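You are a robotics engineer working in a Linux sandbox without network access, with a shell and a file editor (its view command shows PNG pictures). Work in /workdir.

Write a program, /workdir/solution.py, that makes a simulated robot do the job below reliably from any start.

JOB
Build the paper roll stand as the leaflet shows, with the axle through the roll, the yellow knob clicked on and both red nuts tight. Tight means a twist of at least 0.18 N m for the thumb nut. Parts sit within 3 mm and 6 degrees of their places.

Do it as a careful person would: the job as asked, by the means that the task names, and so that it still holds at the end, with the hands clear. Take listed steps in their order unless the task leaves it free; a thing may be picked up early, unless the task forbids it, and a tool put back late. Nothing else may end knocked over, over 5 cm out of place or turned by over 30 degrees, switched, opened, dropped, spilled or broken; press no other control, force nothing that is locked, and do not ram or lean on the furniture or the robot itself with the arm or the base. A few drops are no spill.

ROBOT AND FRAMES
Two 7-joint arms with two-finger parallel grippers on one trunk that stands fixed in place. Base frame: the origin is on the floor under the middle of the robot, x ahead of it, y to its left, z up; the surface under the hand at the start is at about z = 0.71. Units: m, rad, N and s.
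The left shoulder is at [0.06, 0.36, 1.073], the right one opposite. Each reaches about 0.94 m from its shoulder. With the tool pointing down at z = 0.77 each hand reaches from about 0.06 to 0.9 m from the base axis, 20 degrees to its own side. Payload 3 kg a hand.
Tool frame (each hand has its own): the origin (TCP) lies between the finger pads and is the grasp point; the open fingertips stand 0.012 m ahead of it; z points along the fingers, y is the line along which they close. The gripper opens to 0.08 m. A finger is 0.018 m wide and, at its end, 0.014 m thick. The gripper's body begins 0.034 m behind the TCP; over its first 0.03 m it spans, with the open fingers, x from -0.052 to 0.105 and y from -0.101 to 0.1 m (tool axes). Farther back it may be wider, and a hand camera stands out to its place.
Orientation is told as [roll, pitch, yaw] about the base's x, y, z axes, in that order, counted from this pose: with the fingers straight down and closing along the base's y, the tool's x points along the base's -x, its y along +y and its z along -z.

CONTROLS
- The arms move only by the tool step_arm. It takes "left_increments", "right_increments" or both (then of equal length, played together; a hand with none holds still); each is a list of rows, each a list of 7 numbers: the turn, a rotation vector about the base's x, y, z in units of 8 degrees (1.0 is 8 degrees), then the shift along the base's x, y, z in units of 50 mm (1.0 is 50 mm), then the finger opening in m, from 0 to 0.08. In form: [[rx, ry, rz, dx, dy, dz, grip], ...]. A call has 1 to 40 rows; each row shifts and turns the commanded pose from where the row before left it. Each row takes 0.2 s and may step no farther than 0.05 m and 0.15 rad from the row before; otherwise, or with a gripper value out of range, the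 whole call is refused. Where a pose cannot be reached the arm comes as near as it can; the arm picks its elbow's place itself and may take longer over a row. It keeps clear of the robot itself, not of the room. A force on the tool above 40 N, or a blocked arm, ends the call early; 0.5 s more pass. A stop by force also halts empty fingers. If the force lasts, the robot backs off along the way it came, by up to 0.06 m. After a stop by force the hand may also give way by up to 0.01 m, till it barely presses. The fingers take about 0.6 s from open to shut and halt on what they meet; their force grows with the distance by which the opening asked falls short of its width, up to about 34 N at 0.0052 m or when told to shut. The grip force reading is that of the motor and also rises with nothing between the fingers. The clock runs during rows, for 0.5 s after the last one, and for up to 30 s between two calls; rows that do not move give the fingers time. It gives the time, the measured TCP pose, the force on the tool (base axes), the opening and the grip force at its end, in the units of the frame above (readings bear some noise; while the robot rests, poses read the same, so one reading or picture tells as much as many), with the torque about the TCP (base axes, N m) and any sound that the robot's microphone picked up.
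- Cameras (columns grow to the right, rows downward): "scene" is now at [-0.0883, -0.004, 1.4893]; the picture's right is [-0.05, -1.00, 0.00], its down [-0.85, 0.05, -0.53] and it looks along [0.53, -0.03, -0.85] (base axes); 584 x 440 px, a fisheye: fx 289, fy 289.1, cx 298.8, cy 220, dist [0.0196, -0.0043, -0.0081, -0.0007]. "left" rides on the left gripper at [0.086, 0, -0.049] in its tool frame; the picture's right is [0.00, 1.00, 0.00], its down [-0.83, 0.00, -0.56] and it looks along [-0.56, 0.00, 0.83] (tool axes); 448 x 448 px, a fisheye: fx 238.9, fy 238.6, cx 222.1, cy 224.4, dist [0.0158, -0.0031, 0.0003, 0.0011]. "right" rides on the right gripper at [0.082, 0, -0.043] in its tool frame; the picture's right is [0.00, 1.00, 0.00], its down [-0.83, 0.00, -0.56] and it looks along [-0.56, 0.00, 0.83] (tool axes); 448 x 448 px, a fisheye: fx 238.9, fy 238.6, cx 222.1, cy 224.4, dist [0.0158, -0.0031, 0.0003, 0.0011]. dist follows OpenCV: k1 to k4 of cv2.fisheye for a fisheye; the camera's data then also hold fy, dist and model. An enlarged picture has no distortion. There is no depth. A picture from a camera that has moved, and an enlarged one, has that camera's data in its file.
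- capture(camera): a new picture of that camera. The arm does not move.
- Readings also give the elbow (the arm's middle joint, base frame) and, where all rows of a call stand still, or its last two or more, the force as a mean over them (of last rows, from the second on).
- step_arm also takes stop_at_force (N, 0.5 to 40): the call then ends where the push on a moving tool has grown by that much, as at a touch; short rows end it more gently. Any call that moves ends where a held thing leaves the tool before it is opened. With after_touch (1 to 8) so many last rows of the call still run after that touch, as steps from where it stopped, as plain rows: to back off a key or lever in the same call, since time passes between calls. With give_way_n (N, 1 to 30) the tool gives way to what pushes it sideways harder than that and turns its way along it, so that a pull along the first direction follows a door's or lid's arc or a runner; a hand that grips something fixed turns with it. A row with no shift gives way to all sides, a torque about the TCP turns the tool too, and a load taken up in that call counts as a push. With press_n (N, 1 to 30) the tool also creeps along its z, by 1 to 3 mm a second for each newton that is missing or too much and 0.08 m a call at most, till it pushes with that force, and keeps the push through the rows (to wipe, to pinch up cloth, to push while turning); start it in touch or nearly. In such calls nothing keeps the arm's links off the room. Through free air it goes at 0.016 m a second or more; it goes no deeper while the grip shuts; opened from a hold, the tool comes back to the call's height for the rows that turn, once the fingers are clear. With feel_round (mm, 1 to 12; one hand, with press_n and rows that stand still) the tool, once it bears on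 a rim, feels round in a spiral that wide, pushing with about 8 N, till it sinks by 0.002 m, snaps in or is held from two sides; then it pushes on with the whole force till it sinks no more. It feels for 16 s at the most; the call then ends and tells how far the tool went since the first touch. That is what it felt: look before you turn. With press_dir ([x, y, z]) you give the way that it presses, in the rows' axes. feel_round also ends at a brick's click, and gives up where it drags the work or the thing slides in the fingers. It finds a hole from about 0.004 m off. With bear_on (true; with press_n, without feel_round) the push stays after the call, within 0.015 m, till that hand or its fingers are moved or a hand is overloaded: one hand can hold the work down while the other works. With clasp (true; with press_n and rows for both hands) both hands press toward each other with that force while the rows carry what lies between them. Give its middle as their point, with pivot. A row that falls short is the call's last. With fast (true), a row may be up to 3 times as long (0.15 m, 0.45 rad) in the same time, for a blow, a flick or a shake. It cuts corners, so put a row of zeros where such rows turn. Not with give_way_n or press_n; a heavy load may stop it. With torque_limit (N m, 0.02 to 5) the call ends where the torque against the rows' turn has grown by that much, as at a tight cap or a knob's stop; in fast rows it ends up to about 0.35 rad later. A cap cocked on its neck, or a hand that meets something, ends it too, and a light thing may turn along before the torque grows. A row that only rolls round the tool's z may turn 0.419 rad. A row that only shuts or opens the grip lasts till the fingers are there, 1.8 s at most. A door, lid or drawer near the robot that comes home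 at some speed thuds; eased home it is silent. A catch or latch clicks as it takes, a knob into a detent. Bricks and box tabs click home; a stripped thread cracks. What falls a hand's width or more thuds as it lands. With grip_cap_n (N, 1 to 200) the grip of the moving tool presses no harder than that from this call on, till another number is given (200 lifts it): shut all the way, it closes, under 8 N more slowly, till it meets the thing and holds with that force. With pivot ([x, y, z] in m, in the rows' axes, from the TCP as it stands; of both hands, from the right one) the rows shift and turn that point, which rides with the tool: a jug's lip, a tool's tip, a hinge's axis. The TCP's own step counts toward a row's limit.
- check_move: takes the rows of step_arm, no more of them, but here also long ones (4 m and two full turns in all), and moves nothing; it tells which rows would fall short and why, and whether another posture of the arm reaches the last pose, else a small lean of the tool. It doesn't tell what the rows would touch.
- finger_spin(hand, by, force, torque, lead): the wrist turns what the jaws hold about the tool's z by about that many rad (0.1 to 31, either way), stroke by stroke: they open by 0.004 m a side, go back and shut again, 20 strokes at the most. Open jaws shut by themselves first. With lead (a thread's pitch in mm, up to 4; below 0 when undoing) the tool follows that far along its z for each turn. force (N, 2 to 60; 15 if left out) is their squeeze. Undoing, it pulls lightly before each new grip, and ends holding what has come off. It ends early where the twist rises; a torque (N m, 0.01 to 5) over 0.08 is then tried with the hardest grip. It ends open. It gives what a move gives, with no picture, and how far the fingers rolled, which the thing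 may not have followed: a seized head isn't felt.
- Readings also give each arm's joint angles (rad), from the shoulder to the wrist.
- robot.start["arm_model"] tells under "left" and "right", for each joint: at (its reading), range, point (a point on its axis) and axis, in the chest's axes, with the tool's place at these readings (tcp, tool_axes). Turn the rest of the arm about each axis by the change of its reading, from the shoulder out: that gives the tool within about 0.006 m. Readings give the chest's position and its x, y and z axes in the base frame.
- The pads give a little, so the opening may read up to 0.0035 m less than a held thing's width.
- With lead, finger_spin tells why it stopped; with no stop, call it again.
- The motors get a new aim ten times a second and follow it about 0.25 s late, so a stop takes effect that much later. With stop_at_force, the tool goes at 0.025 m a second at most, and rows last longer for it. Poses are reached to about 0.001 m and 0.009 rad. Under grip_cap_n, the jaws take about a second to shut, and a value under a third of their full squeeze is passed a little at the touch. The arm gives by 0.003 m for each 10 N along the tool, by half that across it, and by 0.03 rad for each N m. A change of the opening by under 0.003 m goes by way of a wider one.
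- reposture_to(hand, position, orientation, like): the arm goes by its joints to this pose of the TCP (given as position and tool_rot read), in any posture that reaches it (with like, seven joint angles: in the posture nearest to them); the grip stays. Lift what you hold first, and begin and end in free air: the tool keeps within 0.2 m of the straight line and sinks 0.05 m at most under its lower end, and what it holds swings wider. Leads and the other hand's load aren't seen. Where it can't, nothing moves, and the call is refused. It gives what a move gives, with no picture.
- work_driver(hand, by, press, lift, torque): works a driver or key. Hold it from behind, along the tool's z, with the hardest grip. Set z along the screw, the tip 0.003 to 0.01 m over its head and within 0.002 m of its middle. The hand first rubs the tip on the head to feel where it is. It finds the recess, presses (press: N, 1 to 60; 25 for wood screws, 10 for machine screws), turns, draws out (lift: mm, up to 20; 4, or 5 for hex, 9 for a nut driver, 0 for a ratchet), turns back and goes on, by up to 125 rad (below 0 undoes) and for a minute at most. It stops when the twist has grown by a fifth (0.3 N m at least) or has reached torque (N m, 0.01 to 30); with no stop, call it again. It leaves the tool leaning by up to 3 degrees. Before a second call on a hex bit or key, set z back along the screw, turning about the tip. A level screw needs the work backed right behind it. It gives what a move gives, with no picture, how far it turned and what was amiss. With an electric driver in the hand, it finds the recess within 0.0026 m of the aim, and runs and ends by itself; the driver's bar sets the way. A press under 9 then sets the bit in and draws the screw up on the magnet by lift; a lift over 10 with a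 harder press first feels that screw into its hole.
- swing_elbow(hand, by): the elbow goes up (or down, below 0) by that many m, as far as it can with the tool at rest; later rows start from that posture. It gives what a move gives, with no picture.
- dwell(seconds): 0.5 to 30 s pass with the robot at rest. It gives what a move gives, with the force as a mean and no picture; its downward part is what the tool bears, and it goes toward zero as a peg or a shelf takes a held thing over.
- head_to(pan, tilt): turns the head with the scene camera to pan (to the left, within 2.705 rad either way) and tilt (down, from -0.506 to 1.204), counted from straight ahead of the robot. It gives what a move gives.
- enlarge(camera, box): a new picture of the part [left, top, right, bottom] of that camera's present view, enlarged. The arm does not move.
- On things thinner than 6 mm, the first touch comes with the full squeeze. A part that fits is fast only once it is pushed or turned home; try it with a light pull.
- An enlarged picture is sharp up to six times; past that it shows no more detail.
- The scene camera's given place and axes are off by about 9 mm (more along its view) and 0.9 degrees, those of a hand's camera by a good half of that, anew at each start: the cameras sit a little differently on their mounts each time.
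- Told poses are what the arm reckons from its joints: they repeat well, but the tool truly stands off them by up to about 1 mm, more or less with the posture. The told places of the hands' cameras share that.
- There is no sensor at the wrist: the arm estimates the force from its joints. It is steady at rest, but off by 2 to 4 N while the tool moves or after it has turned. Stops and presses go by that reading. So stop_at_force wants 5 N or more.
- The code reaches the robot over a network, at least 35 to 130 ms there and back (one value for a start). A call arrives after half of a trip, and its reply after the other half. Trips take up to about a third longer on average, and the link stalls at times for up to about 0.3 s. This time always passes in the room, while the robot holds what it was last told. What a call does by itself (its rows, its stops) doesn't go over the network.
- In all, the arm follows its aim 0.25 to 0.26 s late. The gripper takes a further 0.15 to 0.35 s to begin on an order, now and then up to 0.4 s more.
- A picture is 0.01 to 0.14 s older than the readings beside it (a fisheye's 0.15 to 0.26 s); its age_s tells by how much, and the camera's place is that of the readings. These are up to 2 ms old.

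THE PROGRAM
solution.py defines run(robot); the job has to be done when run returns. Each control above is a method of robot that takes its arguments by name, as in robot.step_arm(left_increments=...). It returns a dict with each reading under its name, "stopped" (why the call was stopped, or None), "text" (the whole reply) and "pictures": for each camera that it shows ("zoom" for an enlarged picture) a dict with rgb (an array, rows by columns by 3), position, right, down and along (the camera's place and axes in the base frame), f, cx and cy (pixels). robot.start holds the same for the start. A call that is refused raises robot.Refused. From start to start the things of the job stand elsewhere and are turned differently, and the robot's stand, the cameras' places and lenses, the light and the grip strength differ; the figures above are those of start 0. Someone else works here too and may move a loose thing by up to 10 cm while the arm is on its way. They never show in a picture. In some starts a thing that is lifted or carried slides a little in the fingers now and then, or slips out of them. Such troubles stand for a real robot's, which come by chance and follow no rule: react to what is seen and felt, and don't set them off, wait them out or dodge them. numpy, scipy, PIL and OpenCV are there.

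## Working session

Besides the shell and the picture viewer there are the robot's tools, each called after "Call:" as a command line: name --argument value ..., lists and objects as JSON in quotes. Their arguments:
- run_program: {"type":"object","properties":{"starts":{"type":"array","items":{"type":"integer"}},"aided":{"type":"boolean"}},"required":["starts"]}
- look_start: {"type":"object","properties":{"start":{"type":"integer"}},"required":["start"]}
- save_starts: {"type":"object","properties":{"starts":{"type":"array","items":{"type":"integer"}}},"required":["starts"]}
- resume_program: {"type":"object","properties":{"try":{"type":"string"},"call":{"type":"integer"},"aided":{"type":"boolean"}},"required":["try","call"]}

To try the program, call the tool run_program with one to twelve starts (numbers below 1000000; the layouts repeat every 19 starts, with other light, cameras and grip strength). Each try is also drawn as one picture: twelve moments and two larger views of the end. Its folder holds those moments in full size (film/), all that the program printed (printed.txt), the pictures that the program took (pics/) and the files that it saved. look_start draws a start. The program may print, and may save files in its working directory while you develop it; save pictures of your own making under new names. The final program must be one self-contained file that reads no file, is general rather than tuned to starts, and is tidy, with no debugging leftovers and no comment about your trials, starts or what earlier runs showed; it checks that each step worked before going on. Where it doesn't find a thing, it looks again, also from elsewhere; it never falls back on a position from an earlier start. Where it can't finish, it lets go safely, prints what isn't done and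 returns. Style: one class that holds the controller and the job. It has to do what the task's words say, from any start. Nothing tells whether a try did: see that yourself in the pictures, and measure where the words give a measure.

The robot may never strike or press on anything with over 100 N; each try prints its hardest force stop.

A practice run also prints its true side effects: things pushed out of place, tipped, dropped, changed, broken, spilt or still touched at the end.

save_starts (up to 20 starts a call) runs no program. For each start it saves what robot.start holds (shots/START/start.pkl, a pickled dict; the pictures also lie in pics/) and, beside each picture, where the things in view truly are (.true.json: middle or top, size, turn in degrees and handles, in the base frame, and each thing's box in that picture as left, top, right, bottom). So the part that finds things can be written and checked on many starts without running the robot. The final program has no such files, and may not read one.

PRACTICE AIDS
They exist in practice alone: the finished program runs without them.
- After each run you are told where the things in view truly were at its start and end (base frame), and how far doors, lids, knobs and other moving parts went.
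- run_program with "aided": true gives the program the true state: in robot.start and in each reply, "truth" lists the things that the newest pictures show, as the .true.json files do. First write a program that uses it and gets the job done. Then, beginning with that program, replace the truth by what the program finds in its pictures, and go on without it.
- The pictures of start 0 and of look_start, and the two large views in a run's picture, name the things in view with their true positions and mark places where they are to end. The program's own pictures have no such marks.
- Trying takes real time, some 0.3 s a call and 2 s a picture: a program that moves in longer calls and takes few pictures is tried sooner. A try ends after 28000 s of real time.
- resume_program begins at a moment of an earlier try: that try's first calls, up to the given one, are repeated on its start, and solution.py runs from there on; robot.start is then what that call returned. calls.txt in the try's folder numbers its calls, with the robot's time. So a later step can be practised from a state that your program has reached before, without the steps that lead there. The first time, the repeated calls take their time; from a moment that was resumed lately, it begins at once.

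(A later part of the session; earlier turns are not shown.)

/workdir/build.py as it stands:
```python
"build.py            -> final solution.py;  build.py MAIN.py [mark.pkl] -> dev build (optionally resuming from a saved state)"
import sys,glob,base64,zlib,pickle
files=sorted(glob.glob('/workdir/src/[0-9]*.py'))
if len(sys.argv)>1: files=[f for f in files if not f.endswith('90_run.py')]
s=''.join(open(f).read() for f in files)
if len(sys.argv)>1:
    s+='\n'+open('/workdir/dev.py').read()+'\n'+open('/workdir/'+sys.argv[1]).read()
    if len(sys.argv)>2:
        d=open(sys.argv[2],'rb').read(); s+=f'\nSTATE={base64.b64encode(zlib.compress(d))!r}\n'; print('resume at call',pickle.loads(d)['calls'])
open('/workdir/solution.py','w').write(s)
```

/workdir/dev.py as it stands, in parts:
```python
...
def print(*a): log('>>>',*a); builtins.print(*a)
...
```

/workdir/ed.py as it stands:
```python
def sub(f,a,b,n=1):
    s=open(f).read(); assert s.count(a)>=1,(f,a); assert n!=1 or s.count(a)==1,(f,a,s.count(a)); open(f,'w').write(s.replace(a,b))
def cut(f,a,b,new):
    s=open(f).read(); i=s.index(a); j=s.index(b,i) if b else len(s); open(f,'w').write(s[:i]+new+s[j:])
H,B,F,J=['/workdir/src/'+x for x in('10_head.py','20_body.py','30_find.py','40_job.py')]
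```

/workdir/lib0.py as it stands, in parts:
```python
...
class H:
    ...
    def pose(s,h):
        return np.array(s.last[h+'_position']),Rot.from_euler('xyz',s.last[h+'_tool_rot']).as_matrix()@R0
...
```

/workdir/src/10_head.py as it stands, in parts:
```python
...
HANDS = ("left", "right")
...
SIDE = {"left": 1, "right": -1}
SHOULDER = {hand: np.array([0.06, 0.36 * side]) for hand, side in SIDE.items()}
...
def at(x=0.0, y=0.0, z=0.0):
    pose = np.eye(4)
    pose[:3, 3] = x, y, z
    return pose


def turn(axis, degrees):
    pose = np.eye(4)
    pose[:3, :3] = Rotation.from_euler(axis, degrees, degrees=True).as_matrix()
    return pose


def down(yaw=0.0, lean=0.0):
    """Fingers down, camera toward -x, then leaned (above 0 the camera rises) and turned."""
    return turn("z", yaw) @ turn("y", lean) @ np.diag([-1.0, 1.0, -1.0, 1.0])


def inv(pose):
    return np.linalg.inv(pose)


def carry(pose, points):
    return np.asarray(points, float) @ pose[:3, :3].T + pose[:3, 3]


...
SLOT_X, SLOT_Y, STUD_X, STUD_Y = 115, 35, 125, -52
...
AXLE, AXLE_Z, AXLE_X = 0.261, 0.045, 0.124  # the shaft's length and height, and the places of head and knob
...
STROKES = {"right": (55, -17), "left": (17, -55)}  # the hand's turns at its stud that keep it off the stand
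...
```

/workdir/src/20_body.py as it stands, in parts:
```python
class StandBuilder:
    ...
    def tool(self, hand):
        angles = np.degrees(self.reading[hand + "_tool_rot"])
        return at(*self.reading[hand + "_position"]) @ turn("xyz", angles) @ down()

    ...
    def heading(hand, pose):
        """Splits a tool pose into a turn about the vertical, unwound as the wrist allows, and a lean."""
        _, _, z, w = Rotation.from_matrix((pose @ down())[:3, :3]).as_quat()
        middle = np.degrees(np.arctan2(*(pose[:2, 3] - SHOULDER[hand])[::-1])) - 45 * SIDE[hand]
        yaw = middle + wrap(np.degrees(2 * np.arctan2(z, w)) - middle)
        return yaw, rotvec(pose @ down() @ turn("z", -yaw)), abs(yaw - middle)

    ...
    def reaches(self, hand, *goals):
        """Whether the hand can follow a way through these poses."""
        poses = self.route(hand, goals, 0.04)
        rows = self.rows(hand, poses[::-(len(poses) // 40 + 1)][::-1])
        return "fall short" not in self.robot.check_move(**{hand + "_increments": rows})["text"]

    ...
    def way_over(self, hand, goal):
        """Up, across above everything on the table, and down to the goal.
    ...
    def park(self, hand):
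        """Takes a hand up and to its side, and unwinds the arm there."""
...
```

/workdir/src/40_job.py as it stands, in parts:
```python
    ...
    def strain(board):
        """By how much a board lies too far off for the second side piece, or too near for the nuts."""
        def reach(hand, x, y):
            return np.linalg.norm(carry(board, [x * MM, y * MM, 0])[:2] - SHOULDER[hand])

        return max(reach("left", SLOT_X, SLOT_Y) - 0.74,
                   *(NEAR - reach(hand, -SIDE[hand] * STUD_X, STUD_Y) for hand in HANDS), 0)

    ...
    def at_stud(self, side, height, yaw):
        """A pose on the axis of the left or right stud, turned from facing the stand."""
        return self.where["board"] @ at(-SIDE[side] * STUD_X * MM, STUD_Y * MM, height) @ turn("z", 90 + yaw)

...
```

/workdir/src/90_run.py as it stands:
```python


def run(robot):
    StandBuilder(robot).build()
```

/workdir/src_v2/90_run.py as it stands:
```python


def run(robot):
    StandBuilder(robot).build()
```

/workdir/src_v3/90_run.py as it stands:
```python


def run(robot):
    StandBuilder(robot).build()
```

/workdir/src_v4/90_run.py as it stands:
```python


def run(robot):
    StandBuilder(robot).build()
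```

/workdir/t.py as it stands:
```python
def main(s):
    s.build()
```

View /workdir/shots/3/pics/000_scene.png

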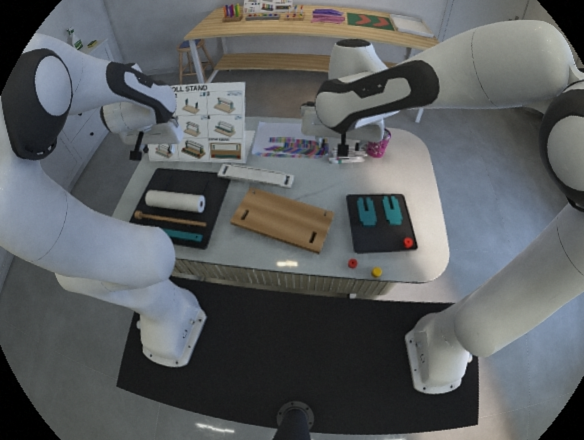

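```bash
cd /workdir && cat > t_map.py <<'E'
def main(s):
    for h in HANDS: s.park(h)
    def way(h,name,grasp,*targets):
        s.held[h]=name; s.in_hand[h]=inv(grasp); s.where[name]=s.tool(h)@inv(grasp)
        g=[t@grasp for t in targets]
        r=s.reaches(h,*s.way_over(h,g[0]),*g[1:]); s.held[h]=None; del s.where[name]
        return '.' if r else 'X'
    out=[]
    for y in (-.08,0,.07,.13):
        for yaw in (-106,-90,-74):
            row=[]
            for x in (.35,.38,.41,.44,.48,.68):
                B=at(x,y,.73)@turn('z',yaw); s.where={'board':B}
                for n,sx in (('fork1',-1),('fork2',1)): s.where[n]=B@at(sx*.115,.035)@turn('y',-90)
                k=lambda gap,z=0: B@at(.137+gap,.035,AXLE_Z+z)@turn('y',90)
                c=way('right','knob',at(z=0.017)@down(0,-15),k(.03,.04),k(.018),k(-.02))
                c+=way('left','bar',at(-0.133,0,0.01)@down(180,50),B@at(0,-.052,.072),B@at(0,-.052,0))
                for side in ('right','left'):
                    c+=way('right','nut1',at(z=0.016)@down(),s.at_stud(side,.054,STROKES[side][0]),s.at_stud(side,.015,STROKES[side][0]),s.at_stud(side,.012,STROKES[side][1]))
                c+=way('left','nut1',at(z=0.016)@down(),s.at_stud('left',.054,17),s.at_stud('left',.012,17),s.at_stud('left',.012,-55))
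                w=np.linalg.norm(carry(B,[.35,.035,0])[:2]-SHOULDER['right'])
                row.append(f'{c} w{w:.2f} s{s.strain(B):.2f}')
            out.append(f'{y:5.2f} {yaw:4d} '+' | '.join(row))
    builtins.print('\n'.join(out))
E
python3 build.py t_map.py && echo ok
```

```text
ok
```

Call:
run_program --starts '[3]'

```text
start 3: the program ran to its end; ended at 91 s after 364 calls; force stops 0; side effects: none; picture: runs/034_start3/film.png
truly, at the start (base frame, m): roll stand board middle [0.41, 0.107, 0.731], turned 75.0 degrees; forked side piece middle [0.465, -0.163, 0.72], turned -110.0 degrees; forked side piece middle [0.482, -0.251, 0.72], turned -110.0 degrees; wooden axle middle [0.36, 0.489, 0.729], turned 178.0 degrees; drawing paper roll middle [0.428, 0.487, 0.742], turned 178.0 degrees; pen ledge middle [0.579, 0.229, 0.725], turned 85.0 degrees; paper clamp bar middle [0.31, 0.491, 0.726], turned -92.0 degrees; thumb nut middle [0.361, -0.295, 0.722], turned -97.0 degrees; thumb nut middle [0.276, -0.119, 0.718], turned 146.0 degrees; axle knob middle [0.254, -0.191, 0.72], turned 25.0 degrees; large black parts tray middle [0.434, 0.487, 0.719], turned -92.0 degrees; roll stand leaflet middle [0.737, 0.495, 0.843], turned -89.0 degrees; small black parts tray middle [0.436, -0.212, 0.715], turned -82.0 degrees; pine green marker cap middle [0.737, -0.191, 0.826], turned -74.0 degrees; emerald green marker cap middle [0.683, -0.047, 0.716], turned -77.0 degrees; salmon marker cap middle [0.749, -0.18, 0.829], turned -101.0 degrees
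truly, at the end (base frame, m): roll stand board middle [0.41, 0.107, 0.731], turned 75.0 degrees; forked side piece middle [0.465, -0.163, 0.72], turned -110.0 degrees; forked side piece middle [0.482, -0.251, 0.72], turned -110.0 degrees; wooden axle middle [0.36, 0.489, 0.729], turned 178.0 degrees; drawing paper roll middle [0.428, 0.487, 0.742], turned 178.0 degrees; pen ledge middle [0.579, 0.229, 0.725], turned 85.0 degrees; paper clamp bar middle [0.31, 0.491, 0.726], turned -92.0 degrees; thumb nut middle [0.361, -0.295, 0.722], turned -97.0 degrees; thumb nut middle [0.276, -0.119, 0.718], turned 146.0 degrees; axle knob middle [0.254, -0.191, 0.72], turned 25.0 degrees; large black parts tray middle [0.434, 0.487, 0.719], turned -92.0 degrees
-0.08 -106 ..... w0.24 s0.09 | ..... w0.27 s0.07 | ..... w0.29 s0.04 | ..... w0.32 s0.02 | ..... w0.36 s0.00 | ..... w0.56 s0.10
-0.08  -90 .X... w0.33 s0.08 | .X... w0.36 s0.05 | .X... w0.39 s0.02 | ..... w0.42 s0.00 | ..... w0.46 s0.00 | ..... w0.66 s0.12
-0.08  -74 .X... w0.42 s0.05 | .X... w0.45 s0.02 | .X... w0.48 s0.00 | .X... w0.51 s0.00 | .X... w0.55 s0.00 | ..... w0.75 s0.13
 0.00 -106 X.... w0.23 s0.03 | X.... w0.26 s0.01 | ..... w0.29 s0.00 | ..... w0.32 s0.00 | ..... w0.36 s0.00 | ..... w0.56 s0.05
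 0.00  -90 ..... w0.33 s0.03 | ..... w0.36 s0.00 | ..... w0.39 s0.00 | ..... w0.42 s0.00 | ..... w0.46 s0.00 | ..... w0.66 s0.07
 0.00  -74 .X... w0.42 s0.03 | .X... w0.45 s0.01 | .X... w0.48 s0.00 | .X... w0.51 s0.00 | .X... w0.55 s0.00 | ..... w0.75 s0.09
 0.07 -106 X.... w0.24 s0.04 | X.... w0.27 s0.02 | X.... w0.30 s0.00 | X.... w0.33 s0.00 | X.... w0.37 s0.00 | ...X. w0.56 s0.01
 0.07  -90 .X... w0.33 s0.07 | ..... w0.36 s0.05 | ..... w0.39 s0.02 | ..... w0.42 s0.00 | ..... w0.46 s0.00 | ..... w0.66 s0.03
 0.07  -74 .X... w0.43 s0.08 | .X... w0.46 s0.06 | .X... w0.49 s0.04 | .X... w0.52 s0.01 | ..... w0.56 s0.00 | ..... w0.76 s0.05
 0.13 -106 X.... w0.27 s0.07 | X.... w0.29 s0.04 | X.... w0.32 s0.01 | X.... w0.35 s0.00 | X.... w0.39 s0.00 | ...X. w0.58 s0.00
 0.13  -90 .X... w0.35 s0.10 | ..... w0.38 s0.07 | ..... w0.41 s0.04 | ..... w0.44 s0.02 | ..... w0.48 s0.00 | ...X. w0.67 s0.00
 0.13  -74 .X..X w0.45 s0.12 | .X... w0.48 s0.09 | .X... w0.51 s0.07 | ..... w0.54 s0.04 | ..... w0.57 s0.00 | ..... w0.77 s0.02
```

```bash
cd /workdir; grep "check:" runs/034_start3/log.txt | cut -c1-190 | head -50
```

```text
 #36 check: left hand  (row 23: the arm would meet the robot's body; short by 0.022 m and 0.14 rad; another posture of the arm reaches the last pose)
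 #41 check: left hand  (row 25: the arm would meet the robot's body; short by 0.027 m and 0.209 rad; another posture of the arm reaches the last pose)
 #46 check: left hand  (row 28: joint 1, 6, 7 at its end (1 is at the shoulder); short by 0.049 m and 0.017 rad; another posture of the arm reaches the last pose)
 #66 check: left hand  (row 21: joint 4, 7 at its end (1 is at the shoulder); short by 0.035 m and 0.209 rad; another posture of the arm reaches the last pose)
 #71 check: left hand  (row 21: joint 4, 7 at its end (1 is at the shoulder); short by 0.035 m and 0.209 rad; another posture of the arm reaches the last pose)
 #76 check: left hand  (row 21: joint 4, 7 at its end (1 is at the shoulder); short by 0.034 m and 0.209 rad; another posture of the arm reaches the last pose)
 #81 check: left hand  (row 22: the arm would meet the robot's body; short by 0.017 m and 0.105 rad; another posture of the arm reaches the last pose)
 #86 check: left hand  (row 25: joint 6, 7 at its end (1 is at the shoulder); short by 0.007 m and 0.052 rad; another posture of the arm reaches the last pose)
 #95 check: right hand (row 26: the arm would meet the robot's body; short by 0.017 m and 0.157 rad; another posture of the arm reaches the last pose)
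 #100 check: right hand (row 26: joint 2, 7 at its end (1 is at the shoulder); short by 0.013 m and 0.175 rad; another posture of the arm reaches the last pose)
 #156 check: left hand  (row 21: joint 4, 7 at its end (1 is at the shoulder); short by 0.033 m and 0.192 rad; another posture of the arm reaches the last pose)
 #161 check: left hand  (row 21: joint 4, 7 at its end (1 is at the shoulder); short by 0.029 m and 0.175 rad; another posture of the arm reaches the last pose)
 #166 check: left hand  (row 21: joint 4, 7 at its end (1 is at the shoulder); short by 0.025 m and 0.157 rad; another posture of the arm reaches the last pose)
 #171 check: left hand  (row 22: the arm would meet the robot's body; short by 0.033 m and 0.209 rad; another posture of the arm reaches the last pose)
 #176 check: left hand  (row 24: the arm would meet the robot's body; short by 0.01 m and 0.07 rad; another posture of the arm reaches the last pose)
 #185 check: right hand (row 23: the arm would meet the robot's body; short by 0.011 m and 0.122 rad; another posture of the arm reaches the last pose)
 #190 check: right hand (row 23: the arm would meet the robot's body; short by 0.011 m and 0.122 rad; another posture of the arm reaches the last pose)
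 #195 check: right hand (row 23: the arm would meet the robot's body; short by 0.006 m and 0.07 rad; another posture of the arm reaches the last pose)
 #200 check: right hand (row 28: joint 6, 7 at its end (1 is at the shoulder); short by 0.022 m and 0.087 rad; another posture of the arm reaches the last pose)
 #205 check: right hand (row 30: joint 2, 7 at its end (1 is at the shoulder); short by 0.023 m and 0.017 rad; another posture of the arm reaches the last pose)
 #213 check: right hand (row 26: the arm is stretched; short by 0.024 m and 0.017 rad; no clear posture reaches the last pose from here)
 #216 check: left hand  (row 18: joint 4 at its end (1 is at the shoulder); short by 0.01 m and 0.017 rad; another posture of the arm reaches the last pose)
 #246 check: left hand  (row 22: the arm would meet the robot's body; short by 0.025 m and 0.157 rad; another posture of the arm reaches the last pose)
 #251 check: left hand  (row 22: the arm would meet the robot's body; short by 0.012 m and 0.07 rad; another posture of the arm reaches the last pose)
 #256 check: left hand  (row 23: the arm would meet the robot's body; short by 0.028 m and 0.192 rad; another posture of the arm reaches the last pose)
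 #261 check: left hand  (row 23: the arm would meet the robot's body; short by 0.014 m and 0.105 rad; another posture of the arm reaches the last pose)
 #275 check: right hand (row 21: joint 4, 7 at its end (1 is at the shoulder); short by 0.02 m and 0.192 rad; another posture of the arm reaches the last pose)
 #280 check: right hand (row 21: joint 4, 7 at its end (1 is at the shoulder); short by 0.014 m and 0.157 rad; another posture of the arm reaches the last pose)
 #285 check: right hand (row 26: joint 6, 7 at its end (1 is at the shoulder); short by 0.018 m and 0.157 rad; another posture of the arm reaches the last pose)
 #290 check: right hand (row 26: joint 6, 7 at its end (1 is at the shoulder); short by 0.006 m and 0.052 rad; another posture of the arm reaches the last pose)
 #295 check: right hand (row 29: joint 2, 5 at its end (1 is at the shoulder); short by 0.034 m and 0.0 rad; another posture of the arm reaches the last pose)
 #303 check: right hand (row 26: the arm is stretched; short by 0.037 m and 0.017 rad; no clear posture reaches the last pose from here)
 #306 check: left hand  (row 18: joint 4 at its end (1 is at the shoulder); short by 0.014 m and 0.035 rad; another posture of the arm reaches the last pose)
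 #333 check: right hand (row 15: the arm is stretched; short by 0.044 m and 0.035 rad; no clear posture reaches the last pose from here)
 #336 check: left hand  (row 23: the arm would meet the robot's body; short by 0.014 m and 0.087 rad; no clear posture reaches the last pose from here; it does with the tool 
 #339 check: left hand  (row 19: joint 4 at its end (1 is at the shoulder); short by 0.007 m and 0.0 rad; another posture of the arm reaches the last pose)
 #341 check: left hand  (row 19: joint 4 at its end (1 is at the shoulder); short by 0.02 m and 0.035 rad; another posture of the arm reaches the last pose)
 #346 check: left hand  (row 19: joint 4 at its end (1 is at the shoulder); short by 0.02 m and 0.035 rad; another posture of the arm reaches the last pose)
```

```bash
cd /workdir && python3 - <<'E'
from ed import *
sub(B,'''        middle = np.degrees(np.arctan2(*(pose[:2, 3] - SHOULDER[hand])[::-1])) - 45 * SIDE[hand]
''','''        outward = np.degrees(np.arctan2(*(pose[:2, 3] - SHOULDER[hand])[::-1]))
        middle = outward - 45 * SIDE[hand] * (1 - max(pose[2, 0], 0) ** 2)
''')
E
python3 build.py t_map.py && echo ok
```

```text
ok
```

Call:
run_program --starts '[3]'

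```text
start 3: the program ran to its end; ended at 91 s after 364 calls; force stops 0; side effects: none; picture: runs/035_start3/film.png
truly, at the start (base frame, m): roll stand board middle [0.41, 0.107, 0.731], turned 75.0 degrees; forked side piece middle [0.465, -0.163, 0.72], turned -110.0 degrees; forked side piece middle [0.482, -0.251, 0.72], turned -110.0 degrees; wooden axle middle [0.36, 0.489, 0.729], turned 178.0 degrees; drawing paper roll middle [0.428, 0.487, 0.742], turned 178.0 degrees; pen ledge middle [0.579, 0.229, 0.725], turned 85.0 degrees; paper clamp bar middle [0.31, 0.491, 0.726], turned -92.0 degrees; thumb nut middle [0.361, -0.295, 0.722], turned -97.0 degrees; thumb nut middle [0.276, -0.119, 0.718], turned 146.0 degrees; axle knob middle [0.254, -0.191, 0.72], turned 25.0 degrees; large black parts tray middle [0.434, 0.487, 0.719], turned -92.0 degrees; roll stand leaflet middle [0.737, 0.495, 0.843], turned -89.0 degrees; small black parts tray middle [0.436, -0.212, 0.715], turned -82.0 degrees; pine green marker cap middle [0.737, -0.191, 0.826], turned -74.0 degrees; emerald green marker cap middle [0.683, -0.047, 0.716], turned -77.0 degrees; salmon marker cap middle [0.749, -0.18, 0.829], turned -101.0 degrees
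truly, at the end (base frame, m): roll stand board middle [0.41, 0.107, 0.731], turned 75.0 degrees; forked side piece middle [0.465, -0.163, 0.72], turned -110.0 degrees; forked side piece middle [0.482, -0.251, 0.72], turned -110.0 degrees; wooden axle middle [0.36, 0.489, 0.729], turned 178.0 degrees; drawing paper roll middle [0.428, 0.487, 0.742], turned 178.0 degrees; pen ledge middle [0.579, 0.229, 0.725], turned 85.0 degrees; paper clamp bar middle [0.31, 0.491, 0.726], turned -92.0 degrees; thumb nut middle [0.361, -0.295, 0.722], turned -97.0 degrees; thumb nut middle [0.276, -0.119, 0.718], turned 146.0 degrees; axle knob middle [0.254, -0.191, 0.72], turned 25.0 degrees; large black parts tray middle [0.434, 0.487, 0.719], turned -92.0 degrees
-0.08 -106 ..... w0.24 s0.09 | ..... w0.27 s0.07 | ..... w0.29 s0.04 | ..... w0.32 s0.02 | ..... w0.36 s0.00 | ..... w0.56 s0.10
-0.08  -90 ..... w0.33 s0.08 | ..... w0.36 s0.05 | ..... w0.39 s0.02 | ..... w0.42 s0.00 | ..... w0.46 s0.00 | ..... w0.66 s0.12
-0.08  -74 .X... w0.42 s0.05 | ..... w0.45 s0.02 | ..... w0.48 s0.00 | ..... w0.51 s0.00 | ..... w0.55 s0.00 | ..... w0.75 s0.13
 0.00 -106 ..... w0.23 s0.03 | ..... w0.26 s0.01 | ..... w0.29 s0.00 | ..... w0.32 s0.00 | ..... w0.36 s0.00 | ..... w0.56 s0.05
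 0.00  -90 ..... w0.33 s0.03 | ..... w0.36 s0.00 | ..... w0.39 s0.00 | ..... w0.42 s0.00 | ..... w0.46 s0.00 | ..... w0.66 s0.07
 0.00  -74 ..... w0.42 s0.03 | ..... w0.45 s0.01 | ..... w0.48 s0.00 | ..... w0.51 s0.00 | ..... w0.55 s0.00 | ..... w0.75 s0.09
 0.07 -106 ..... w0.24 s0.04 | ..... w0.27 s0.02 | ..... w0.30 s0.00 | ..... w0.33 s0.00 | ..... w0.37 s0.00 | ...X. w0.56 s0.01
 0.07  -90 .X... w0.33 s0.07 | ..... w0.36 s0.05 | ..... w0.39 s0.02 | ..... w0.42 s0.00 | ..... w0.46 s0.00 | ..... w0.66 s0.03
 0.07  -74 .X... w0.43 s0.08 | .X... w0.46 s0.06 | ..... w0.49 s0.04 | ..... w0.52 s0.01 | ..... w0.56 s0.00 | ..... w0.76 s0.05
 0.13 -106 ..... w0.27 s0.07 | ..... w0.29 s0.04 | ..... w0.32 s0.01 | ..... w0.35 s0.00 | ..... w0.39 s0.00 | ...X. w0.58 s0.00
 0.13  -90 .X... w0.35 s0.10 | ..... w0.38 s0.07 | ..... w0.41 s0.04 | ..... w0.44 s0.02 | ..... w0.48 s0.00 | ...X. w0.67 s0.00
 0.13  -74 .X..X w0.45 s0.12 | .X... w0.48 s0.09 | .X... w0.51 s0.07 | ..... w0.54 s0.04 | ..... w0.57 s0.00 | ..... w0.77 s0.02
```

```bash
cd /workdir && python3 - <<'E'
from ed import *
sub(J,'''        """By how much a board lies too far off for the second side piece, or too near for the nuts."""''','''        """By how much a board lies too far off for the second side piece, or too far or near for the nuts."""''')
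sub(J,'''        return max(reach("left", SLOT_X, SLOT_Y) - 0.74,
''','''        return max(reach("left", SLOT_X, SLOT_Y) - 0.74, reach("right", -STUD_X, STUD_Y) - 0.77,
''')
E
python3 build.py t.py && python3 lint.py
```

```text
long 1665 def show(T): return f'{np.round(T[:3,3]*1000,1)} {np.round(R
long 1670 for u,t in zip(e.pixels,e.trust): cv2.circle(im,(int(u[0]*16
long 1680 opts={x:y for x,y in a.items() if 'increments' not in x and 
long 1681 if k=='check_move' and 'fall short' in r['text']: log(f' #{s
long 1682 if k not in('capture','enlarge','check_move') and (opts or r
long 1684 extra=[l for l in r['text'].split('\n') if not l.startswith(
long 1685 log(f' #{s.n} t={r["time_s"]:.0f} {k} {opts}',*[f'{h[0]} {np
long 1700 pickle.dump(d,open(f'mark_{label}.pkl','wb')); log(f'== {lab
long 1705 except Exception as e: log('!!',[f'{f.name}:{f.lineno}' for 
long 1711 Dev.troubles=getattr(Dev,'troubles',0)+1; self.mark(f'T{Dev.
long 1716 log(' spot',name,'view',view.index,show(self.where[name]) if
long 1722 super().line_up(hand,target,spreads,cameras,marks,*a); log('
long 1724 self.robot.felt=[]; r=super().wrench(name,hand); f=[(x[hand+
long 1738 log(f' meas {first+1}-{len(self.fits)} #{self.robot.n}',' | 
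long 1743 if self.quiet and self.got is None and self.evidence: self.t
long 1747 else: log(f' fit {Dev.n} #{self.robot.n} v{[v.index for v in
long 1749 self.fits.append(dict(views=[v.index for v in views],spreads
long 1754 v.contrast=None; v.lens={k:x for k,x in v.lens.items() if k!
long 1755 pickle.dump(dict(views=self.views,fits=self.fits,where=self.
undefined set()
unused {'time', 'sys', '__getattr__'}
no attr {'fits', '__dict__', 'calls', 'views'}
1763 lines
```

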